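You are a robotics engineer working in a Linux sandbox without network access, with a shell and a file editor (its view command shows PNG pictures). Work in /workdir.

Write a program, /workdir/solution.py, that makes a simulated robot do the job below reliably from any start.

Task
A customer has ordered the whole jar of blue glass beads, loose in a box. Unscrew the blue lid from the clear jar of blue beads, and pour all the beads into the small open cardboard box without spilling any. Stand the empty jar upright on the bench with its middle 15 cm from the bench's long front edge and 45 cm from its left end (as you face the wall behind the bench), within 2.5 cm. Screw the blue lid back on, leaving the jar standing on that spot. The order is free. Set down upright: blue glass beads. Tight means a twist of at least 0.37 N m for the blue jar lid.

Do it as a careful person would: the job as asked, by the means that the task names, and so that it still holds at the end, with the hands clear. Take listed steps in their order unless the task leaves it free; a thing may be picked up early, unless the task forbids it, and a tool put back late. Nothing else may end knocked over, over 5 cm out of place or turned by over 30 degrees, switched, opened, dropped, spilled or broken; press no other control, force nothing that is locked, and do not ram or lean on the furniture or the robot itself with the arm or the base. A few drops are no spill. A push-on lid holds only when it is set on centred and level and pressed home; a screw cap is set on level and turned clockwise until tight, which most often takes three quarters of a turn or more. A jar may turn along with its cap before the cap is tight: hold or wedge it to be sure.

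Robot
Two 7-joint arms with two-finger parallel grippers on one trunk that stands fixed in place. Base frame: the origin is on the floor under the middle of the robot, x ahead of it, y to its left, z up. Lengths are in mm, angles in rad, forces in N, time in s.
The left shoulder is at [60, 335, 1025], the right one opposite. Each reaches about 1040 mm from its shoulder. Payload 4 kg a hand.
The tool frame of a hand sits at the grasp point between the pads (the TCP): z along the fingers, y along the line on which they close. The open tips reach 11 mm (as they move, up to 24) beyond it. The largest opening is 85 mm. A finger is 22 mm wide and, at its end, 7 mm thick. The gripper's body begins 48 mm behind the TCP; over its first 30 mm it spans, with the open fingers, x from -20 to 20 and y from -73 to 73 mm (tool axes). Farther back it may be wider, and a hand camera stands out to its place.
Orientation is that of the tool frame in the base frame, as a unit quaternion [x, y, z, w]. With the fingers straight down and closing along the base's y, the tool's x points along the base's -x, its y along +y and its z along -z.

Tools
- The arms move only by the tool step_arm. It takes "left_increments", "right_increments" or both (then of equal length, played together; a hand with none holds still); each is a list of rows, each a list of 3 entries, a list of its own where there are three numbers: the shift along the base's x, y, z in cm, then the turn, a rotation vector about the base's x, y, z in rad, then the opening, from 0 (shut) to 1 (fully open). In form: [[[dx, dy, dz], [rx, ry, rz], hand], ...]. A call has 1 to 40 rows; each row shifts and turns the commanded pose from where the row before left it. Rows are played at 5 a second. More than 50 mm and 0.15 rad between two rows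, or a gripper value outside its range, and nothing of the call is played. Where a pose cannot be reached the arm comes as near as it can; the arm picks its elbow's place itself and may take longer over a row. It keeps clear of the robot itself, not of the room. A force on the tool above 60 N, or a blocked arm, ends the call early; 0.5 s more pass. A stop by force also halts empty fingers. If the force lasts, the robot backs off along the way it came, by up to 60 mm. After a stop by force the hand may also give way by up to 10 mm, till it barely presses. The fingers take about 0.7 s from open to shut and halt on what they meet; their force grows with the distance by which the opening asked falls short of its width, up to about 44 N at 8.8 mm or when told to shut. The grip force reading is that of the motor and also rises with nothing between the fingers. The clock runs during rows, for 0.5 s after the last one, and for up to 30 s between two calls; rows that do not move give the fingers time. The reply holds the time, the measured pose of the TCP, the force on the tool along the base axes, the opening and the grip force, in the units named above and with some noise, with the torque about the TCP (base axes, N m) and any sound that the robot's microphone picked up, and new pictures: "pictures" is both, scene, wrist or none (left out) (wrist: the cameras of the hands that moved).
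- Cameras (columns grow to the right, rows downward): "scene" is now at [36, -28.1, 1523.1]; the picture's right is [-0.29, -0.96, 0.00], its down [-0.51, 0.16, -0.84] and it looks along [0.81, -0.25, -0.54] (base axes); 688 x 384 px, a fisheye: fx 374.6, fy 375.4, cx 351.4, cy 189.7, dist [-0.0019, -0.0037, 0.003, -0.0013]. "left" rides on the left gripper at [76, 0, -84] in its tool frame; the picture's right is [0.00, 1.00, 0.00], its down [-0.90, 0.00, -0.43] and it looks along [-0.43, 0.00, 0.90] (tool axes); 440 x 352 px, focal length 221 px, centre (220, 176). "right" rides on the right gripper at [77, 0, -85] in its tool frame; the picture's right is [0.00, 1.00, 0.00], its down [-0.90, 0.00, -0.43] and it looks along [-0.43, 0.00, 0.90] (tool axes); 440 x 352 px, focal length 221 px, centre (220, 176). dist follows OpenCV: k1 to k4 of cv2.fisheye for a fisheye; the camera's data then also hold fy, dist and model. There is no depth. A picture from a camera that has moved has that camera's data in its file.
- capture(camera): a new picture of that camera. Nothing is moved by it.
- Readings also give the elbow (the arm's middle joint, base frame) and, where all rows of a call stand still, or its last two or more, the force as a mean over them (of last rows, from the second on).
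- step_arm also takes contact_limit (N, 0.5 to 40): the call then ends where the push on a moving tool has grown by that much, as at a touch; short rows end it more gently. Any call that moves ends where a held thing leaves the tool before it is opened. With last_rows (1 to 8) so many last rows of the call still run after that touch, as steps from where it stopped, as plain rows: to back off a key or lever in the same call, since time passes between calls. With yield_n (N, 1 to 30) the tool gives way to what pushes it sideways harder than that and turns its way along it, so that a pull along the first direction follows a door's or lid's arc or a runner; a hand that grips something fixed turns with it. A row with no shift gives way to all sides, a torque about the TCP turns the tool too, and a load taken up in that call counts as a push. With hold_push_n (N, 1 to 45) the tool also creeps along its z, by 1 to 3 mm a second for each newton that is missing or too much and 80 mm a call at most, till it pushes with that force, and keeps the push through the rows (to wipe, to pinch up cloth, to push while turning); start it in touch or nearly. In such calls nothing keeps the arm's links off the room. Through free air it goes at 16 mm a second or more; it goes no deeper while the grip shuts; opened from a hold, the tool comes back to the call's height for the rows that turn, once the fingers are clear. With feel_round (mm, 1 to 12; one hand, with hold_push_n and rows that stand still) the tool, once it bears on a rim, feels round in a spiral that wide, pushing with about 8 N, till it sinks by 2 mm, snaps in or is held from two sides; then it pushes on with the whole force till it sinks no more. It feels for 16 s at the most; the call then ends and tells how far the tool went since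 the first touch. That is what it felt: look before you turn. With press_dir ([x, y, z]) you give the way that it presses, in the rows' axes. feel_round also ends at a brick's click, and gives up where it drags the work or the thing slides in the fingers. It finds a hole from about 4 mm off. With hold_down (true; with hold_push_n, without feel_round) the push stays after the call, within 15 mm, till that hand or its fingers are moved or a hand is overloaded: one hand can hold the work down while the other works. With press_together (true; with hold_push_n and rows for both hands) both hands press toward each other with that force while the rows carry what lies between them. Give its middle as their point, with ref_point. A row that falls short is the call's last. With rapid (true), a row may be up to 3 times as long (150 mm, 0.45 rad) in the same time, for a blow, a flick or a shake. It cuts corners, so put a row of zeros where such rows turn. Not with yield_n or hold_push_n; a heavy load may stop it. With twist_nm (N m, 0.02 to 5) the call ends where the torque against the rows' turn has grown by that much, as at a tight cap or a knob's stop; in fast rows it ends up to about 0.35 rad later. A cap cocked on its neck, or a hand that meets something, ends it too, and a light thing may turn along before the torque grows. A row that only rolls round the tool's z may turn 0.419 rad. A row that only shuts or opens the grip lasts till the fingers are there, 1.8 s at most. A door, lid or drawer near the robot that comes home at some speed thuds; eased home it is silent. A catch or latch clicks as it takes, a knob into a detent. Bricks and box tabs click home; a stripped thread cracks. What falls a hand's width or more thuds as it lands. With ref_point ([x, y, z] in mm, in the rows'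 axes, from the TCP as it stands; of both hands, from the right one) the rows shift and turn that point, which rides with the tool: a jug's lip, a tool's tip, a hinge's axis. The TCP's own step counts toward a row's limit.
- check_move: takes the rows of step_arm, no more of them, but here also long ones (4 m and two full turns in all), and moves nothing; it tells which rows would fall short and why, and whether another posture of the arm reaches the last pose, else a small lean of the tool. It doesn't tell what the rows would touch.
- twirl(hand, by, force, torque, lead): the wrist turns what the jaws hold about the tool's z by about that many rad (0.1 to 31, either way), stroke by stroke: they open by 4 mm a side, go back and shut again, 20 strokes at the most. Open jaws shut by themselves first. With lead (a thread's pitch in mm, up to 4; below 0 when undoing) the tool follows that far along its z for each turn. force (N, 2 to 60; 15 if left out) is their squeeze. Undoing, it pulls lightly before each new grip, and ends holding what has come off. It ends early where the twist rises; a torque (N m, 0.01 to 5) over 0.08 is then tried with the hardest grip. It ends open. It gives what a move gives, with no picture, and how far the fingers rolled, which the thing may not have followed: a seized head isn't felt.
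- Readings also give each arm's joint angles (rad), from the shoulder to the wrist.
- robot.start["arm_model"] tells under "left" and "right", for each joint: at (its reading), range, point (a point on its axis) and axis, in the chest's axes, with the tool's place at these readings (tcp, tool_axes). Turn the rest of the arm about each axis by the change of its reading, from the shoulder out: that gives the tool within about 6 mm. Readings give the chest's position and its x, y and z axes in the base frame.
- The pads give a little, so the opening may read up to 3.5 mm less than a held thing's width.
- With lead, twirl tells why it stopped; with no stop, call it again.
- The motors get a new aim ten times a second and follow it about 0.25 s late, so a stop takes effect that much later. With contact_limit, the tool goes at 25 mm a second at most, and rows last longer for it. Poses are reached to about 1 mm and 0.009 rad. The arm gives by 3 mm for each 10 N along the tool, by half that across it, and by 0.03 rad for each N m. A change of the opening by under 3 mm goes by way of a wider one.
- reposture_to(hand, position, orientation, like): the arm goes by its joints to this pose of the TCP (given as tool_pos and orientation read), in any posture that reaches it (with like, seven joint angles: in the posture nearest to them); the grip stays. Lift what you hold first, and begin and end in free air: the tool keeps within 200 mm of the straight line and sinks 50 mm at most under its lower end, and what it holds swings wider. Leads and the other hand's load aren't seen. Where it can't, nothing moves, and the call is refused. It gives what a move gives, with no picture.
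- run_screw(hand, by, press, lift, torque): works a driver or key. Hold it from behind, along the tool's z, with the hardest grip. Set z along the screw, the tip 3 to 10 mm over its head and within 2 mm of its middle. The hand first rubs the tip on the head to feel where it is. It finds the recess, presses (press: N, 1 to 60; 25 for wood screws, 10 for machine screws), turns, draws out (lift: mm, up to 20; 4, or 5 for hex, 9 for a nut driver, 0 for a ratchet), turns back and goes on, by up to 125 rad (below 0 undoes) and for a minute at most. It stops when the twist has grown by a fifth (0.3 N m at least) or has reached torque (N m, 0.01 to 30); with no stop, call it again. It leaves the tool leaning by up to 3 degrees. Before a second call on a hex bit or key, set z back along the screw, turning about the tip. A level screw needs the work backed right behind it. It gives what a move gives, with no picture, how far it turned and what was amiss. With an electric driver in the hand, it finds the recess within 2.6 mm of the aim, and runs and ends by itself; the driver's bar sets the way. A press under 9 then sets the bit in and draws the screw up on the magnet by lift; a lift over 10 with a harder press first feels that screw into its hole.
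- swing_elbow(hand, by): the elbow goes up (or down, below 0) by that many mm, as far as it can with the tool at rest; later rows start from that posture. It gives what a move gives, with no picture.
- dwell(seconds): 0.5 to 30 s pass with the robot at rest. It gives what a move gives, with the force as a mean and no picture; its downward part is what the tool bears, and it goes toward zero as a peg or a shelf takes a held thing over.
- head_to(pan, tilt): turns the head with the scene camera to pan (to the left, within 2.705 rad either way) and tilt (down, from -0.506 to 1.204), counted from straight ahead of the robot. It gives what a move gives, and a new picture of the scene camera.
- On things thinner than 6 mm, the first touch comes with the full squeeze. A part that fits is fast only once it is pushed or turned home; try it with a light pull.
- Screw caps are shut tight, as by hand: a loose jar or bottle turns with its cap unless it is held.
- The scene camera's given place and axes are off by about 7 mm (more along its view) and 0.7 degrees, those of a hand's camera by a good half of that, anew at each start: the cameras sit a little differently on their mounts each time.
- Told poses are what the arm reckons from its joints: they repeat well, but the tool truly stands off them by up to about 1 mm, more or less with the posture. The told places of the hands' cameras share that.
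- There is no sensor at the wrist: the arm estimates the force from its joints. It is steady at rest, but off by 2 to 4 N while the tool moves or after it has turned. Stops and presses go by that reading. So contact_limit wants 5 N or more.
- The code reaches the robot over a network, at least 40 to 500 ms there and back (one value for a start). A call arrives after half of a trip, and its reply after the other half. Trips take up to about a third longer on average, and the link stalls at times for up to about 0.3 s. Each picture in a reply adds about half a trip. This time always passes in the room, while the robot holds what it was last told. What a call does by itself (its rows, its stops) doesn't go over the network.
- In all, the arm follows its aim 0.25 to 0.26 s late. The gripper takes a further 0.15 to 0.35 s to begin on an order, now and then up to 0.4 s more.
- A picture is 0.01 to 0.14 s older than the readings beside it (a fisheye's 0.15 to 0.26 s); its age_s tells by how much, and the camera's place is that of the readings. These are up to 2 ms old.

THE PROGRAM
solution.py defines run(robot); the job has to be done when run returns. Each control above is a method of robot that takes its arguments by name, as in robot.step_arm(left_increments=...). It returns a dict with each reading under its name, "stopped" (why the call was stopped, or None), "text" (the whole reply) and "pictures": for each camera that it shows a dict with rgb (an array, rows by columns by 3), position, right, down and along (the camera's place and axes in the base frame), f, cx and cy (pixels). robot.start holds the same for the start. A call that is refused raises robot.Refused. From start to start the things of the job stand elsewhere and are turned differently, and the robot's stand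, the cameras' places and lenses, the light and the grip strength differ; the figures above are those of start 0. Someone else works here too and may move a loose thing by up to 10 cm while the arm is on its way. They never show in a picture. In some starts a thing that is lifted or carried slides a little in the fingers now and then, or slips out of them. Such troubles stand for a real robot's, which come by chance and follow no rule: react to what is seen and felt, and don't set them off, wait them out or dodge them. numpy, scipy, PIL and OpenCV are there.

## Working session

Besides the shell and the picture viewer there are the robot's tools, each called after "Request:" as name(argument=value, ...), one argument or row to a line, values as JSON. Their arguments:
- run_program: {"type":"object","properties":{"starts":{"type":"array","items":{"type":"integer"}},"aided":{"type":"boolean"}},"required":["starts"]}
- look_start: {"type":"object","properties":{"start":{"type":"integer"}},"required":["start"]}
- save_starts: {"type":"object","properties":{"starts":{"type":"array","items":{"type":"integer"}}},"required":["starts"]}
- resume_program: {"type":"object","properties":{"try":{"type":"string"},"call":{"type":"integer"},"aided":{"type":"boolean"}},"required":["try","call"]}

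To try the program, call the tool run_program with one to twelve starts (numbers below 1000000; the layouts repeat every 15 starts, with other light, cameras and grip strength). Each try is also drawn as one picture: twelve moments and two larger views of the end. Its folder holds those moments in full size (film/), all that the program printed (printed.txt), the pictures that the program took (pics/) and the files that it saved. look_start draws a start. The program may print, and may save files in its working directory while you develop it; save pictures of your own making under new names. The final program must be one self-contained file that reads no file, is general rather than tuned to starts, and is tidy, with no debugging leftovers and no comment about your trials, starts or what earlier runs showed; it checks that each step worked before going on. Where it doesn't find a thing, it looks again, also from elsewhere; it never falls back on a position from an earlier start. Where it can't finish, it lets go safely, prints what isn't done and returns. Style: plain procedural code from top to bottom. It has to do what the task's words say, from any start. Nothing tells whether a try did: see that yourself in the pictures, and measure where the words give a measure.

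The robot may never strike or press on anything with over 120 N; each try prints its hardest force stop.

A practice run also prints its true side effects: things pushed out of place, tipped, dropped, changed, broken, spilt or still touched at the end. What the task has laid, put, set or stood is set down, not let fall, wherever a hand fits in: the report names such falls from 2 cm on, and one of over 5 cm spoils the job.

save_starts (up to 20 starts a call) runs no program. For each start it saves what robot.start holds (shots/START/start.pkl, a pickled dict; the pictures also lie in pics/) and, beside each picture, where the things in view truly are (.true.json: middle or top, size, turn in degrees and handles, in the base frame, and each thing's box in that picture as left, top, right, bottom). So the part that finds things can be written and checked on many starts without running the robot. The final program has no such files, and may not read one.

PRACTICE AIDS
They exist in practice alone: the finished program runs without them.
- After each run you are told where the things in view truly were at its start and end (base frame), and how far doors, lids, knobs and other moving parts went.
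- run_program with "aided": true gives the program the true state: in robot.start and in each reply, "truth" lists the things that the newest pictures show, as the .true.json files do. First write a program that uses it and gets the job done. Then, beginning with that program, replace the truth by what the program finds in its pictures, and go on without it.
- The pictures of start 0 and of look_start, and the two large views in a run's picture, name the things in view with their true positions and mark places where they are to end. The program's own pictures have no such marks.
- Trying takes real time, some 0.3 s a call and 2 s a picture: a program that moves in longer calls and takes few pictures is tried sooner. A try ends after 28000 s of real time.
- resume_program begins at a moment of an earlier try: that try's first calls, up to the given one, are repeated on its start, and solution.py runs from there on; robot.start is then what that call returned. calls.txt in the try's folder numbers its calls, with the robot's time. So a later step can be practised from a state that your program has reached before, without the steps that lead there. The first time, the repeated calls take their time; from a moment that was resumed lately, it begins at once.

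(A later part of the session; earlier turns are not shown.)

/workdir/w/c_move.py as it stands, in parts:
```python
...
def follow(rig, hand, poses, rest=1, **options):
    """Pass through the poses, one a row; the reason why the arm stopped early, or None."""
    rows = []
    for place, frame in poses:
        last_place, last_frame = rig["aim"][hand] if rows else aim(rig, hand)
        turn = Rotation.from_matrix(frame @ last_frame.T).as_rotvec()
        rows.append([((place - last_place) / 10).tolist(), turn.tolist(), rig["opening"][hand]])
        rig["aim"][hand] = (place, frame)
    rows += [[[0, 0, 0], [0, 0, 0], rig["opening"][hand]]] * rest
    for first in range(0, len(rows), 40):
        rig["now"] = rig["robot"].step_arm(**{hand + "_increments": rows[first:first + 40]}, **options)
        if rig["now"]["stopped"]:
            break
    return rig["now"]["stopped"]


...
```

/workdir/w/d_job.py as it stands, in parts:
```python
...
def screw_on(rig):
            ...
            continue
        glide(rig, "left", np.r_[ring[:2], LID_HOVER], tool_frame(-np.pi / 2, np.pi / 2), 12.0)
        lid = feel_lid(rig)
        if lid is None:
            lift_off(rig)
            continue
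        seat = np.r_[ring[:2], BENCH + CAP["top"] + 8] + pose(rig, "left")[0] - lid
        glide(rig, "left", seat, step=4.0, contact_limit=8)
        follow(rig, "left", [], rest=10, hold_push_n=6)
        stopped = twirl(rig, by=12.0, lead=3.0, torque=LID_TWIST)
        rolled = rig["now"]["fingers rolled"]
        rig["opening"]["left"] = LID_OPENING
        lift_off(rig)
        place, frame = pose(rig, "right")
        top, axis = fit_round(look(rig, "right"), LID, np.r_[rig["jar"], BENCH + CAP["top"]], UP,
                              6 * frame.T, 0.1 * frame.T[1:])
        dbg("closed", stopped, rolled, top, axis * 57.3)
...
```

```bash
cd /workdir; cat > w/lt.py <<'E'
import sys,re
# compact view of a run's log: lt.py RUN [from to]
L=open(f'/workdir/runs/{sys.argv[1]}/log.txt').read().split('\n')
a,b=(int(sys.argv[2]),int(sys.argv[3])) if len(sys.argv)>2 else (0,9999)
n=0
for l in L:
    m=re.match(r'#(\d+)',l)
    if m: n=int(m.group(1))
    if not a<=n<=b or ' capture ' in l: continue
    l=l.replace('step_arm ','').replace('>travel>glide','>tr').replace('>glide','>gl').replace(', ',',')
    l=re.sub(r' F\[[^\]]*\]',lambda m:m.group(0) if 'STOP' in l or 'hold_push' in l or 'contact' in l else '',l)
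    l=re.sub(r'(w[\d.]+)/[\d.]+',r'\1',l); l=re.sub(r' B\[.*','',l); l=re.sub(r' +',' ',l)
    l=re.sub(r'(\w+>)+(\w+>\w+>\w+)',r'\2',l)
    print(l[:230])
E
python3 w/lt.py 010_start30 0 135
```

```text
#0 0.0 start J[899,114,806]/11/0
#1 8.8 reposture_to survey>unfold | l [500.0,300.0,1060.1] w85.1 J[899,114,806]/11/0
#2 21.1 reposture_to survey>unfold | r [499.5,-130.4,1060.1] w85.1 J[899,114,806]/11/0
#3 22.5 search>go_ready>tr | l [500.0,300.0,1060.0] w85.1 J[899,114,806]/11/0
#5 27.8 survey>tr | l [654.7,531.0,1021.3] w85.1 J[899,114,806]/11/0
 bench [703.25 604.76] -0.01
#7 30.9 search>go_ready>tr | r [499.4,-130.0,1060.2] w85.1 J[899,114,806]/11/0
 box 0.5570102 [809.92 -71.39]
#9 36.4 search>go_ready>tr | l [500.0,299.3,1061.0] w85.1 J[899,114,806]/11/0
 fit 0.87546027 [906.91 116.17 844.2 ] [ 0. 0. 57.3]
#11 42.3 grip_jar>approach>tr | l [808.0,140.7,896.5] w85.1 J[899,114,806]/11/0 L[899,114,849]/11/0
 fit 0.8184786 [906.3 117.75 850.22] [ 0. 0. 57.3]
 jar 130.0 [903.92 118.35] 2.47
#13 46.3 grip_jar>approach>tr | l [847.0,133.0,837.9] w85.1 J[899,114,806]/11/0 L[899,114,849]/11/0
 fit 0.9166323 [908.12 117.25 851.4 ] [ 0. 0. 57.3]
 jar 65.0 [904.76 118.1 ] 0.88
#15 48.9 grip_jar>approach>tr | l [876.6,125.1,820.7] w85.1 J[899,114,806]/11/0 L[899,114,849]/11/0
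 fit 0.8422884 [907.88 117.12 851.27] [ 0. 0. 57.3]
 jar 30.0 [904.44 117.99] 0.34
#17 51.5 grip_jar>approach>tr | l [902.0,118.5,805.8] w85.1 J[899,114,806]/11/0 L[899,114,849]/11/0
 fit 0.89519274 [908.17 116.99 851.55] [ 0. 0. 57.3]
 jar 0.0 [904.91 117.81] 0.5
#19 54.6 bring_jar>grip_jar>set_fingers | l [901.8,118.1,806.4] w55.2 J[901,118,806]/12/0 L[901,118,849]/12/0
 fit 0.9265938 [910. 121.07 851.67] [ 0. 0. 57.3]
 trim left [ 2.48 5.01 -5.2 ]
#21 57.0 bring_jar>carry>gl | l [902.3,118.2,819.5] w55.2 J[901,118,820]/12/0 L[901,118,862]/12/0
 fit 0.9260117 [905.92 117.16 869.38] [ 2.00e-01 -5.00e-02 5.73e+01]
 held [-38.69 0.21 26.05] [ 49.85 -0.12 -28.25]
#23 60.5 bring_jar>carry>gl | l [827.7,204.5,819.8] w55.2 J[827,204,820]/17/0 L[827,204,863]/17/0
 fit 0.91363657 [831.22 203.8 869.2 ] [-2.43 0.44 57.25]
 held [-36.95 0.21 29.92] [ 48.54 -0.12 -30.44]
#25 64.0 bring_jar>carry>gl | l [750.9,290.5,820.6] w55.2 J[750,290,821]/23/3 L[752,290,863]/23/3
 fit 0.90429366 [757.16 290.09 870.59] [ 3.47 -0.1 57.19]
 held [-38.85 0.21 25.08] [ 50.2 -0.12 -27.63]
#27 66.7 bring_jar>set_down>gl contact_limit=10 | l [747.3,291.4,806.5] F[0.0,1.7,2.2] w55.2 J[747,291,807]/23/1 L[746,291,849]/23/1
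 fit 0.90489626 [750.34 291.24 856.5 ] [-1.65 0.28 57.28]
 held [-37.75 0.21 27.53] [ 49.33 -0.12 -29.15]
#29 69.6 bring_jar>set_down>set_fingers | l [747.4,290.4,805.7] w85.1 J[747,291,806]/23/0 L[747,291,849]/23/0
 fit 0.86112535 [751.65 290.73 856.21] [ 0. 0. 57.3]
 stands [751.51 290.74] [757. 290.]
#31 72.3 calibrate>withdraw>tr | l [692.4,294.3,843.4] w85.1 J[747,291,806]/23/0 L[747,291,849]/23/0
#32 74.1 calibrate>withdraw>tr | l [653.0,296.3,896.0] w85.1 J[747,291,806]/23/0 L[747,291,849]/23/0
#33 78.0 calibrate>tr | l [731.5,290.7,925.2] w85.1 J[747,291,806]/23/0 L[747,291,849]/23/0
#34 79.6 calibrate>tr | l [751.1,291.4,904.7] w85.1 J[747,291,806]/23/0 L[747,291,849]/23/0
#35 83.5 calibrate>turn_wrist | l [752.0,291.1,904.6] w85.1 J[747,291,806]/23/0 L[747,291,849]/23/0
 fit 0.80318487 [745.61 292.79 853.87] [ 0. 0. 57.3]
#37 90.9 calibrate>turn_wrist | l [751.2,291.3,904.8] w85.1 J[747,291,806]/23/0 L[747,291,849]/23/0
 fit 0.98397005 [746.31 288.7 852.61] [ 0. 0. 57.3]
 trim left [ 0.44 5.34 -9. ]
#39 93.4 calibrate>tr | l [745.6,367.2,890.0] w85.1 J[747,291,806]/23/0 L[747,291,849]/23/0
#40 98.1 calibrate>tr | r [672.7,224.6,895.7] w85.1 J[747,291,806]/23/0 L[747,291,849]/23/0
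 fit 0.9954313 [745.47 290.88 857.17] [ 0. 0. 57.3]
 fit 0.9646047 [747.67 294.41 860.55] [ 0. 0. 57.3]
 trim right [-5.58 1.59 0.1 ]
#43 101.5 calibrate>tr | r [701.4,251.1,838.5] w85.1 J[747,291,806]/23/0 L[747,291,849]/23/0
 fit 0.9949981 [745.47 290.83 857.06] [ 0. 0. 57.3]
 fit 0.96410495 [745.88 291.21 855.81] [ 0. 0. 57.3]
 trim right [-5.19 1.99 -0.42]
#46 104.7 grip_jar>approach>tr | r [672.6,225.0,896.6] w85.1 J[747,291,806]/23/0 L[747,291,849]/23/0
 fit 0.9565035 [746.24 290.37 856.9 ] [ 0. 0. 57.3]
 jar 130.0 [746.38 290.51] 0.48
#48 107.4 grip_jar>approach>tr | r [702.1,251.1,838.7] w85.1 J[747,291,806]/23/0 L[747,291,849]/23/0
 fit 0.960775 [745.77 290.65 856.21] [ 0. 0. 57.3]
 jar 65.0 [745.67 290.56] 0.71
#50 110.0 grip_jar>approach>tr | r [723.9,270.9,821.8] w85.1 J[747,291,806]/23/0 L[747,291,849]/23/0
 fit 0.927571 [745.72 290.51 856.49] [ 0. 0. 57.3]
 jar 30.0 [745.77 290.55] 0.1
#52 112.7 grip_jar>approach>tr | r [743.5,289.0,806.8] w85.1 J[747,291,806]/23/0 L[747,291,849]/23/0
 fit 0.85490286 [745.77 290.57 856.91] [ 0. 0. 57.3]
 jar 0.0 [746.04 290.81] 0.37
#54 115.8 bring_jar>grip_jar>set_fingers | r [743.0,289.0,806.8] w54.5 J[746,292,807]/25/0 L[746,292,849]/25/0
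 fit 0.8913619 [744.31 291.58 856.41] [ 0. 0. 57.3]
 trim right [-5.2 3. -0.41]
#56 118.2 bring_jar>carry>gl | r [742.0,288.7,820.9] w54.5 J[745,292,821]/25/0 L[745,292,863]/25/0
 fit 0.8577304 [743.99 290.53 870.22] [-1.56 -1.42 57.26]
 held [-3.764e+01 -2.000e-02 2.886e+01] [ 4.859e+01 1.000e-02 -3.037e+01]
#58 120.3 bring_jar>carry>gl | r [752.6,287.2,821.3] w54.5 J[755,290,821]/24/2 L[757,291,863]/24/2
 fit 0.8885299 [756.32 290.42 870.77] [ 1.66 1.34 57.26]
 held [-3.906e+01 -2.000e-02 2.593e+01] [ 4.971e+01 1.000e-02 -2.850e+01]
#60 122.9 bring_jar>set_down>gl contact_limit=10 | r [750.2,286.1,806.8] F[-0.9,-0.1,1.3] w54.5 J[753,289,807]/24/0 L[753,289,849]/24/0
 fit 0.8741576 [752.23 287.74 856.35] [-1.44 -1.51 57.26]
 held [-3.763e+01 -2.000e-02 2.847e+01] [ 4.872e+01 1.000e-02 -3.016e+01]
#62 125.7 bring_jar>set_down>set_fingers | r [750.4,286.2,805.9] w85.1 J[753,289,806]/24/0 L[753,289,849]/24/0
 fit 0.8577296 [752.35 288.24 856.25] [ 0. 0. 57.3]
 stands [752.28 288.17] [757. 290.]
#64 128.8 take_at_work_spot>approach>tr | r [751.6,287.8,815.9] w85.1 J[753,289,806]/24/0 L[753,289,849]/24/0
 fit 1.0 [753.1 289.17 856.39] [ 0. 0. 57.3]
 jar 0.0 [753.1 289.16] 1.29
#66 130.9 grip_jar>approach>tr | r [752.9,289.0,816.2] w85.1 J[753,289,806]/24/0 L[753,289,849]/24/0
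 fit 1.0 [752.99 288.94 856.32] [ 0. 0. 57.3]
 jar 0.0 [752.88 288.83] 0.4
#68 134.2 take_at_work_spot>grip_jar>set_fingers | r [752.8,289.1,816.3] w54.1 J[753,289,806]/24/0 L[753,289,849]/24/0
 fit 0.9948799 [753.04 288.95 856.37] [ 0. 0. 57.3]
 trim right [-5.17 2.83 -0.47]
 fit 0.99997914 [751.29 289.26 857.17] [ 0. 0. 57.3]
 cap from left [751.29 289.26 857.17] [752.88 289.05]
#71 137.4 unscrew>undo_lid>set_fingers | l [745.6,367.0,890.0] w68.3 J[753,289,806]/24/0 L[753,289,849]/24/0
#72 139.4 unscrew>undo_lid>tr | l [751.2,289.2,889.8] w68.3 J[753,289,806]/24/0 L[753,289,849]/24/0
#73 141.8 unscrew>undo_lid>gl contact_limit=10 | l [751.0,289.9,863.1] F[-0.9,-2.6,-0.2] w68.3 J[753,289,806]/24/0 L[753,289,849]/24/0
#74 179.1 twirl unscrew>undo_lid>twirl force=30 by=-12.0 lead=-3.0 | l [752.0,288.7,873.6] F[0.9,0.8,-3.5] w47.1 STOP it has come off its thread and is still held ; fingers rolled: -7.348 ; strokes: 4 J[752,289,807]/26/0 L[753,289
#75 180.9 undo_lid>lift_off>gl | l [751.8,289.0,891.0] w47.1 J[752,289,807]/26/0 L[753,289,875]/87/0
#76 183.2 undo_lid>lift_off>gl | l [752.6,364.8,889.9] w47.1 J[752,289,807]/26/0 L[753,365,874]/87/0
#77 191.5 undo_lid>lift_off>turn_wrist | l [752.6,364.8,890.0] w47.1 J[752,289,807]/26/0 L[753,366,874]/-154/0
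 fit 0.98775786 [750.69 289.37 839.88] [ 0. 0. 57.3]
#79 194.4 empty_jar>park_lid>gl | l [742.1,449.8,889.6] w47.1 J[752,289,807]/26/0 L[742,451,874]/-154/0
#80 196.9 empty_jar>park_lid>gl | l [741.3,450.1,793.9] w47.1 J[752,289,807]/26/0 L[742,451,778]/-154/0
#81 199.2 empty_jar>set_fingers | r [752.0,289.1,816.5] w85.1 J[752,289,806]/26/0 L[742,451,779]/-154/0
#82 201.7 empty_jar>withdraw>tr | r [707.5,250.4,851.1] w85.1 J[752,289,806]/26/0 L[742,451,779]/-154/0
#83 203.6 empty_jar>withdraw>tr | r [678.5,224.0,897.4] w85.1 J[752,289,806]/26/0 L[742,451,779]/-154/0
#84 206.7 empty_jar>sight_box>tr | r [684.0,-115.2,970.5] w85.1 J[752,289,806]/26/0 L[742,450,779]/-154/0
 box 0.6584361 [801.92 -74.61]
#86 210.7 take_at_work_spot>approach>tr | r [679.6,223.9,896.3] w85.1 J[752,289,806]/26/0 L[742,451,779]/-154/0
 fit 0.8836237 [752.14 288.42 839.3 ] [ 0. 0. 57.3]
 jar 130.0 [752.23 288.5 ] 0.85
#88 213.6 take_at_work_spot>approach>tr | r [707.8,249.6,838.9] w85.1 J[752,289,806]/26/0 L[742,450,779]/-154/0
 fit 0.9609442 [751.79 288.22 838.77] [ 0. 0. 57.3]
 jar 65.0 [751.67 288.11] 0.68
#90 216.2 take_at_work_spot>approach>tr | r [729.5,269.1,821.3] w85.1 J[752,289,806]/26/0 L[742,450,779]/-154/0
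 fit 0.91043884 [751.67 288.4 838.81] [ 0. 0. 57.3]
 jar 30.0 [751.58 288.31] 0.22
#92 219.0 take_at_work_spot>approach>tr | r [749.3,286.8,806.2] w85.1 J[752,289,806]/26/0 L[742,450,779]/-154/0
 fit 0.9161545 [751.88 288.24 838.68] [ 0. 0. 57.3]
 jar 0.0 [751.71 288.09] 0.26
#94 221.8 grip_jar>approach>tr | r [749.9,287.6,803.6] w85.1 J[752,289,806]/26/0 L[742,450,779]/-154/0
 fit 0.99381924 [752.3 289.18 838.37] [ 0. 0. 57.3]
 jar 0.0 [751.64 288.59] 0.51
#96 225.2 take_at_work_spot>grip_jar>set_fingers | r [750.3,287.5,804.5] w53.6 J[752,289,807]/26/0 L[742,450,779]/-154/0
 fit 0.99273604 [752.22 289.34 838.39] [ 0. 0. 57.3]
 trim right [-4.72 2.84 -1.41]
#98 228.6 pour>carry>gl | r [749.6,288.0,843.4] w53.6 J[752,290,846]/26/0 L[742,450,779]/-154/0
 fit 0.99502295 [750.66 289.1 878.02] [ 0.47 0.51 57.3 ]
 held [-43.6 -0.16 8.25] [56.55 0.12 -9.24]
#100 232.5 pour>carry>gl | r [755.7,164.3,844.0] w53.6 J[758,165,846]/20/1 L[742,450,779]/-154/0
 fit 0.99751216 [756.36 164.62 878.6 ] [ 4.00e-02 -3.80e-01 5.73e+01]
 held [-43.68 -0.16 8.02] [56.54 0.12 -9.28]
#102 236.4 pour>carry>gl | r [762.7,41.2,844.2] w53.6 J[765,42,847]/13/1 L[742,450,779]/-154/0
 fit 0.99032223 [763.33 41.5 878.69] [-0.22 -0.3 57.3 ]
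 held [-43.75 -0.16 8.24] [56.51 0.12 -9.47]
#104 241.1 empty_jar>pour>gl | r [741.9,21.7,874.8] w53.6 J[745,20,875]/-25/50 L[742,450,779]/-154/0
 box 0.48778766 [803.4 -75.06]
 fit 0.93281996 [753.24 -3.4 896.63] [ 17.6 -40.88 36.09]
 held [-43.2 -0.16 7.64] [56.56 0.12 -9.17]
#107 245.0 pour>roll_through>gl | r [774.3,-11.4,841.5] w53.6 J[778,-13,842]/0/58 L[742,450,779]/-154/0
#108 247.6 empty_jar>pour>roll_through | r [788.7,-9.5,838.2] w53.6 J[792,-12,837]/7/86 L[742,450,779]/-154/0
 fit 0.67920697 [794.1 -44.66 841.23] [ 11.23 -56.07 3.6 ]
 held [-43.12 -0.16 4.76] [56.64 0.12 -8.64]
#110 249.6 pour>roll_through>gl | r [790.1,-8.5,838.2] w53.6 J[793,-11,837]/7/86 L[742,450,779]/-154/0
#111 258.5 empty_jar>pour>roll_through | r [813.0,-36.4,852.0] w53.6 J[815,-38,849]/27/132 L[742,450,779]/-154/0
#112 264.2 empty_jar>pour>roll_through | r [816.2,-57.0,871.1] w53.6 J[818,-58,868]/33/151 L[742,450,779]/-154/0
#113 265.4 pour>roll_through>gl | r [816.2,-57.0,871.1] w53.6 J[818,-58,868]/33/151 L[742,450,779]/-154/0
#114 271.5 empty_jar>pour>roll_through | r [769.8,-18.0,844.5] w53.6 J[773,-19,845]/-1/45 L[742,450,779]/-154/0
 fit 0.9684185 [782.81 -39.5 869.16] [ 20.51 -35.23 40.26]
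 held [-43.15 -0.16 7.48] [56.55 0.12 -9.23]
#116 275.4 empty_jar>pour>gl | r [763.3,41.0,845.3] w53.6 J[766,42,848]/12/1 L[742,450,779]/-154/0
 fit 0.9790249 [764.42 41.62 879.46] [-1. -0.63 57.29]
 held [-43.84 -0.16 9.78] [ 56.42 0.12 -10. ]
#118 279.2 pour>carry>gl | r [759.2,165.0,843.3] w53.6 J[762,166,845]/20/0 L[742,451,779]/-154/0
 fit 0.9935834 [760.5 166.07 877.92] [-1.40e-01 -2.00e-02 5.73e+01]
 held [-43.43 -0.16 9.35] [56.45 0.12 -9.84]
#120 283.0 pour>carry>gl | r [754.9,289.3,842.1] w53.6 J[757,291,844]/26/1 L[742,450,779]/-154/0
 fit 0.9976921 [755.68 290.12 877.85] [5.00e-02 9.00e-02 5.73e+01]
 held [-42.48 -0.16 8.2 ] [56.51 0.12 -9.47]
#122 286.8 pour>set_down>gl contact_limit=10 | r [754.6,289.6,804.6] F[1.0,-1.1,3.5] w53.6 J[757,291,807]/26/1 L[742,450,779]/-154/0
 fit 0.9926054 [755.36 290.41 839.44] [-0.3 -0.21 57.3 ]
 held [-43.31 -0.16 8.76] [56.48 0.12 -9.66]
#124 289.8 pour>set_down>set_fingers | r [754.3,288.7,802.2] w85.1 J[757,292,806]/27/0 L[742,450,779]/-154/0
#125 291.3 take_at_work_spot>approach>tr | r [755.4,290.1,815.7] w85.1 J[757,292,806]/27/0 L[742,450,779]/-154/0
 fit 0.99241084 [756.45 291.34 838.74] [ 0. 0. 57.3]
 jar 0.0 [756.05 290.98] 0.4
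#127 293.5 grip_jar>approach>tr | r [755.2,290.3,815.8] w85.1 J[757,292,806]/27/0 L[742,450,779]/-154/0
 fit 0.99459916 [756.42 291.27 838.78] [ 0. 0. 57.3]
 jar 0.0 [756.08 290.96] 0.03
#129 297.0 take_at_work_spot>grip_jar>set_fingers | r [755.4,290.8,815.8] w53.6 J[757,292,807]/27/0 L[742,450,779]/-154/0
 fit 0.9912181 [756.5 291.61 838.78] [ 0. 0. 57.3]
 trim right [-4.5 2.7 -1.88]
#131 300.4 empty_jar>watch_jar>gl | l [741.1,449.2,890.6] w47.1 J[757,292,806]/27/0 L[741,450,875]/-154/0
#132 302.8 empty_jar>watch_jar>gl | l [755.8,366.6,889.9] w47.1 J[757,292,807]/27/0 L[756,367,874]/-154/0
 beads 0
 fit 0.9467409 [755.57 367.58 881.59] [-0. 0.53 57.3 ]
 lid [-0.96 0.22 8.32] [ -0.69 -0. -57.3 ]
#135 305.5 screw_on>watch_jar>gl | l [755.7,365.6,889.9] w47.1 J[757,292,806]/27/0 L[756,366,874]/-154/0
```

```bash
cd /workdir; python3 w/lt.py 010_start30 135 160; grep -h "closed\|twirl" runs/010_start3[04]/log.txt | sed 's/|.*STOP//' | cut -c1-260; grep -n "bench\| box " runs/010_start34/log.txt
```

```text
#135 305.5 screw_on>watch_jar>gl | l [755.7,365.6,889.9] w47.1 J[757,292,806]/27/0 L[756,366,874]/-154/0
#136 306.9 screw_on>watch_jar>gl | l [755.8,366.8,889.9] w47.1 J[757,292,806]/27/0 L[756,368,874]/-154/0
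 fit 0.9952301 [755.81 292.13 839.31] [ 0. 0. 57.3]
 ring from left [755.81 292.13 839.31] [756.06 291.4 ]
#138 310.3 screw_on>gl | l [755.3,291.4,890.0] w47.1 J[757,292,807]/27/0 L[756,292,874]/-154/0
 fit 0.8956114 [754.97 292.77 880.96] [ 1.000e-02 -9.800e-01 5.729e+01]
 lid [-1.35 0.33 9.04] [ 0.82 -0. -57.29]
#140 313.3 screw_on>gl contact_limit=8 | l [755.7,289.7,876.0] F[1.9,1.7,4.1] w47.1 J[757,292,806]/27/0 L[756,290,860]/-154/0
#141 316.3 screw_on hold_push_n=6 | l [755.9,290.0,875.9] F[2.7,2.0,6.0] w47.1 J[757,292,806]/27/0 L[756,291,860]/-154/0
#142 357.3 twirl screw_on>twirl force=30 by=12.0 lead=3.0 torque=0.7 | l [756.3,291.0,865.8] F[3.3,1.3,2.5] w69.9 STOP the twist at the wrist rose to the torque asked for ; fingers rolled: 4.765 ; strokes: 4 J[757,292,807]/26/1 L[
#143 359.3 screw_on>lift_off>gl | l [756.2,291.5,890.0] w68.1 J[757,292,807]/26/1 L[757,292,849]/-84/1
#144 361.6 screw_on>lift_off>gl | l [756.3,367.5,889.5] w68.1 J[757,292,807]/26/0 L[757,292,849]/-84/0
#145 364.7 screw_on>lift_off>turn_wrist | l [756.8,367.1,890.0] w68.1 J[757,292,807]/26/1 L[757,292,849]/-84/1
 fit 0.9796654 [752.07 287.87 856.64] [-4.28 -3.68 57.02]
 closed the twist at the wrist rose to the torque asked for 4.76 [752.07 287.87 856.64] [-4.28 -3.68 57.02]
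#147 367.2 screw_on>undo_lid>set_fingers | l [756.7,367.2,890.0] w68.1 J[757,292,807]/26/1 L[757,292,849]/-84/1
#148 369.1 screw_on>undo_lid>tr | l [751.9,287.1,890.0] w68.1 J[757,292,807]/26/1 L[757,291,849]/-84/1
#149 371.5 screw_on>undo_lid>gl contact_limit=10 | l [752.3,287.7,863.5] F[-0.5,-0.4,0.4] w68.1 J[757,292,807]/26/0 L[757,291,849]/-84/0
#150 409.1 twirl screw_on>undo_lid>twirl force=30 by=-12.0 lead=-3.0 | l [755.9,290.7,875.9] F[0.0,-0.2,-2.9] w46.7 STOP it has come off its thread and is still held ; fingers rolled: -7.522 ; strokes: 4 J[757,292,808]/26/1 L[756,
#151 410.7 undo_lid>lift_off>gl | l [755.7,291.5,890.7] w46.7 J[757,292,808]/26/1 L[756,292,874]/-13/0
#152 413.0 undo_lid>lift_off>gl | l [755.6,367.7,889.9] w46.7 J[757,292,808]/26/1 L[756,368,874]/-13/0
#153 421.6 undo_lid>lift_off>turn_wrist | l [755.5,368.2,890.6] w46.7 J[757,292,808]/26/1 L[756,368,874]/97/0
 fit 0.9582653 [755.4 368.15 881.76] [-0.16 0.21 57.3 ]
 lid [0.05 0.12 8.84] [ -0.21 -0. -57.3 ]
#155 423.7 screw_on>watch_jar>gl | l [755.5,368.1,890.6] w46.7 J[757,292,808]/26/1 L[756,368,874]/97/0
#156 425.0 screw_on>watch_jar>gl | l [755.5,368.1,890.6] w46.7 J[757,292,808]/26/1 L[756,368,874]/97/0
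 fit 0.98849344 [755.49 292.01 840.91] [ 0. 0. 57.3]
 ring from left [755.49 292.01 840.91] [756.06 291.4 ]
#158 428.4 screw_on>gl | l [755.2,292.4,890.0] w46.7 J[757,292,808]/26/1 L[755,293,874]/97/0
 fit 0.9018146 [754.76 292.66 880.87] [-0.08 -0.45 57.3 ]
 lid [-0.28 0.45 9.12] [ 0.53 0. -57.3 ]
#160 431.3 screw_on>gl contact_limit=8 | l [755.0,292.0,873.1] F[1.3,0.7,0.7] w46.7 J[757,292,808]/26/1 L[755,292,857]/97/0
#74 179.1 twirl unscrew>undo_lid>twirl force=30 by=-12.0 lead=-3.0  it has come off its thread and is still held ; fingers rolled: -7.348 ; strokes: 4 J[752, 289, 807]/26/0 L[753, 289, 858]/87/0 B[802, -73, 775]/0/0
#142 357.3 twirl screw_on>twirl force=30 by=12.0 lead=3.0 torque=0.7  the twist at the wrist rose to the torque asked for ; fingers rolled: 4.765 ; strokes: 4 J[757, 292, 807]/26/1 L[757, 292, 849]/-84/1 B[802, -73, 775]/0/0
   closed the twist at the wrist rose to the torque asked for 4.76 [752.07 287.87 856.64] [-4.28 -3.68 57.02]
#150 409.1 twirl screw_on>undo_lid>twirl force=30 by=-12.0 lead=-3.0  it has come off its thread and is still held ; fingers rolled: -7.522 ; strokes: 4 J[757, 292, 808]/26/1 L[756, 291, 860]/-13/0 B[802, -73, 775]/0/0
#162 474.8 twirl screw_on>twirl force=30 by=12.0 lead=3.0 torque=0.7  the twist at the wrist rose to the torque asked for ; fingers rolled: 4.747 ; strokes: 4 J[757, 292, 808]/26/1 L[756, 292, 851]/-174/1 B[802, -73, 775]/0/0
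   closed the twist at the wrist rose to the torque asked for 4.75 [751.83 287.77 858.62] [-3.94 -3.41 57.06]
#170 525.9 twirl screw_on>undo_lid>twirl force=30 by=-12.0 lead=-3.0  it has come off its thread and is still held ; fingers rolled: -7.522 ; strokes: 4 J[757, 292, 810]/26/1 L[756, 291, 861]/-101/0 B[802, -73, 775]/0/0
#182 591.2 twirl screw_on>twirl force=30 by=12.0 lead=3.0 torque=0.7  the twist at the wrist rose to the torque asked for ; fingers rolled: 4.747 ; strokes: 4 J[756, 291, 810]/24/0 L[756, 291, 852]/96/0 B[802, -73, 775]/0/0
   closed the twist at the wrist rose to the torque asked for 4.75 [751.71 287.52 859.84] [-3.95 -3.54 57.05]
#190 643.2 twirl screw_on>undo_lid>twirl force=30 by=-12.0 lead=-3.0  it has come off its thread and is still held ; fingers rolled: -7.522 ; strokes: 4 J[756, 291, 812]/26/0 L[755, 290, 862]/169/0 B[802, -73, 775]/0/0
#202 709.4 twirl screw_on>twirl force=30 by=12.0 lead=3.0 torque=0.7  the twist at the wrist rose to the torque asked for ; fingers rolled: 4.573 ; strokes: 4 J[755, 291, 812]/26/0 L[755, 291, 854]/8/0 B[802, -73, 775]/0/0
   closed the twist at the wrist rose to the torque asked for 4.57 [754.22 290.57 862.44] [ 0.48  0.72 57.29]
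#210 762.1 twirl screw_on>undo_lid>twirl force=30 by=-12.0 lead=-3.0  it has come off its thread and is still held ; fingers rolled: -7.522 ; strokes: 4 J[755, 291, 814]/26/0 L[755, 290, 866]/80/0 B[802, -73, 775]/0/0
#222 827.8 twirl screw_on>twirl force=30 by=12.0 lead=3.0 torque=0.7  the twist at the wrist rose to the torque asked for ; fingers rolled: 4.59 ; strokes: 4 J[755, 291, 814]/26/0 L[755, 291, 856]/-81/0 B[802, -73, 775]/0/0
   closed the twist at the wrist rose to the torque asked for 4.59 [750.79 287.65 863.71] [-4.   -3.43 57.06]
#230 880.0 twirl screw_on>undo_lid>twirl force=30 by=-12.0 lead=-3.0  it has come off its thread and is still held ; fingers rolled: -7.522 ; strokes: 4 J[755, 292, 815]/26/0 L[755, 291, 867]/-9/0 B[802, -73, 775]/0/0
#60 153.6 twirl unscrew>undo_lid>twirl force=30 by=-12.0 lead=-3.0  it has come off its thread and is still held ; fingers rolled: -7.522 ; strokes: 4 J[756, 289, 807]/-144/0 L[756, 288, 859]/-72/0 B[780, 34, 775]/-93/0
#129 303.7 twirl screw_on>twirl force=30 by=12.0 lead=3.0 torque=0.7  the twist at the wrist rose to the torque asked for ; fingers rolled: 5.131 ; strokes: 4 J[756, 289, 807]/-154/0 L[756, 289, 849]/-88/0 B[780, 34, 775]/-93/0
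   closed the twist at the wrist rose to the torque asked for 5.13 [753.38 286.73 856.92] [-4.05 -2.77 57.09]
#137 364.2 twirl screw_on>undo_lid>twirl force=30 by=-12.0 lead=-3.0  it has come off its thread and is still held ; fingers rolled: -7.522 ; strokes: 4 J[756, 290, 808]/-154/0 L[756, 289, 859]/-16/1 B[780, 34, 775]/-93/0
#149 413.8 twirl screw_on>twirl force=30 by=12.0 lead=3.0 torque=0.7  the twist at the wrist rose to the torque asked for ; fingers rolled: 4.852 ; strokes: 4 J[756, 289, 807]/-154/0 L[756, 289, 849]/-21/0 B[780, 34, 775]/-93/0
   closed the twist at the wrist rose to the torque asked for 4.85 [753.63 286.64 856.92] [-3.82 -3.02 57.09]
#157 475.5 twirl screw_on>undo_lid>twirl force=30 by=-12.0 lead=-3.0  it has come off its thread and is still held ; fingers rolled: -7.522 ; strokes: 4 J[756, 289, 808]/-154/0 L[756, 289, 860]/51/0 B[780, 34, 775]/-93/0
#169 524.2 twirl screw_on>twirl force=30 by=12.0 lead=3.0 torque=0.7  the twist at the wrist rose to the torque asked for ; fingers rolled: 4.852 ; strokes: 4 J[756, 289, 808]/-154/1 L[757, 290, 850]/60/1 B[780, 34, 775]/-93/0
   closed the twist at the wrist rose to the torque asked for 4.85 [753.68 287.12 857.91] [-3.47 -2.54 57.14]
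#177 585.2 twirl screw_on>undo_lid>twirl force=30 by=-12.0 lead=-3.0  it has come off its thread and is still held ; fingers rolled: -7.522 ; strokes: 4 J[755, 290, 809]/-154/0 L[756, 289, 860]/132/0 B[780, 34, 775]/-93/0
#189 634.0 twirl screw_on>twirl force=30 by=12.0 lead=3.0 torque=0.7  the twist at the wrist rose to the torque asked for ; fingers rolled: 4.852 ; strokes: 4 J[755, 290, 809]/-154/1 L[756, 290, 851]/139/1 B[780, 34, 775]/-93/0
   closed the twist at the wrist rose to the torque asked for 4.85 [752.64 287.26 859.  ] [-3.73 -3.08 57.1 ]
#197 696.2 twirl screw_on>undo_lid>twirl force=30 by=-12.0 lead=-3.0  it has come off its thread and is still held ; fingers rolled: -7.679 ; strokes: 4 J[755, 290, 810]/-154/0 L[755, 290, 862]/-140/0 B[780, 34, 775]/-93/0
#209 745.6 twirl screw_on>twirl force=30 by=12.0 lead=3.0 torque=0.7  the twist at the wrist rose to the torque asked for ; fingers rolled: 4.852 ; strokes: 4 J[755, 290, 810]/-154/0 L[755, 290, 853]/-148/0 B[780, 34, 775]/-93/0
   closed the twist at the wrist rose to the torque asked for 4.85 [751.78 287.65 860.23] [-4.33 -2.96 57.06]
#217 806.8 twirl screw_on>undo_lid>twirl force=30 by=-12.0 lead=-3.0  it has come off its thread and is still held ; fingers rolled: -7.522 ; strokes: 4 J[755, 290, 812]/-154/0 L[754, 290, 864]/-76/0 B[780, 34, 775]/-93/0
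8:   bench [700.45 596.7 ] 0.02
11:   box 0.5570022 [779.71  28.99]
118:   box 0.6815424 [781.12  33.74]
157:   box 0.493714 [783.09  32.44]
```

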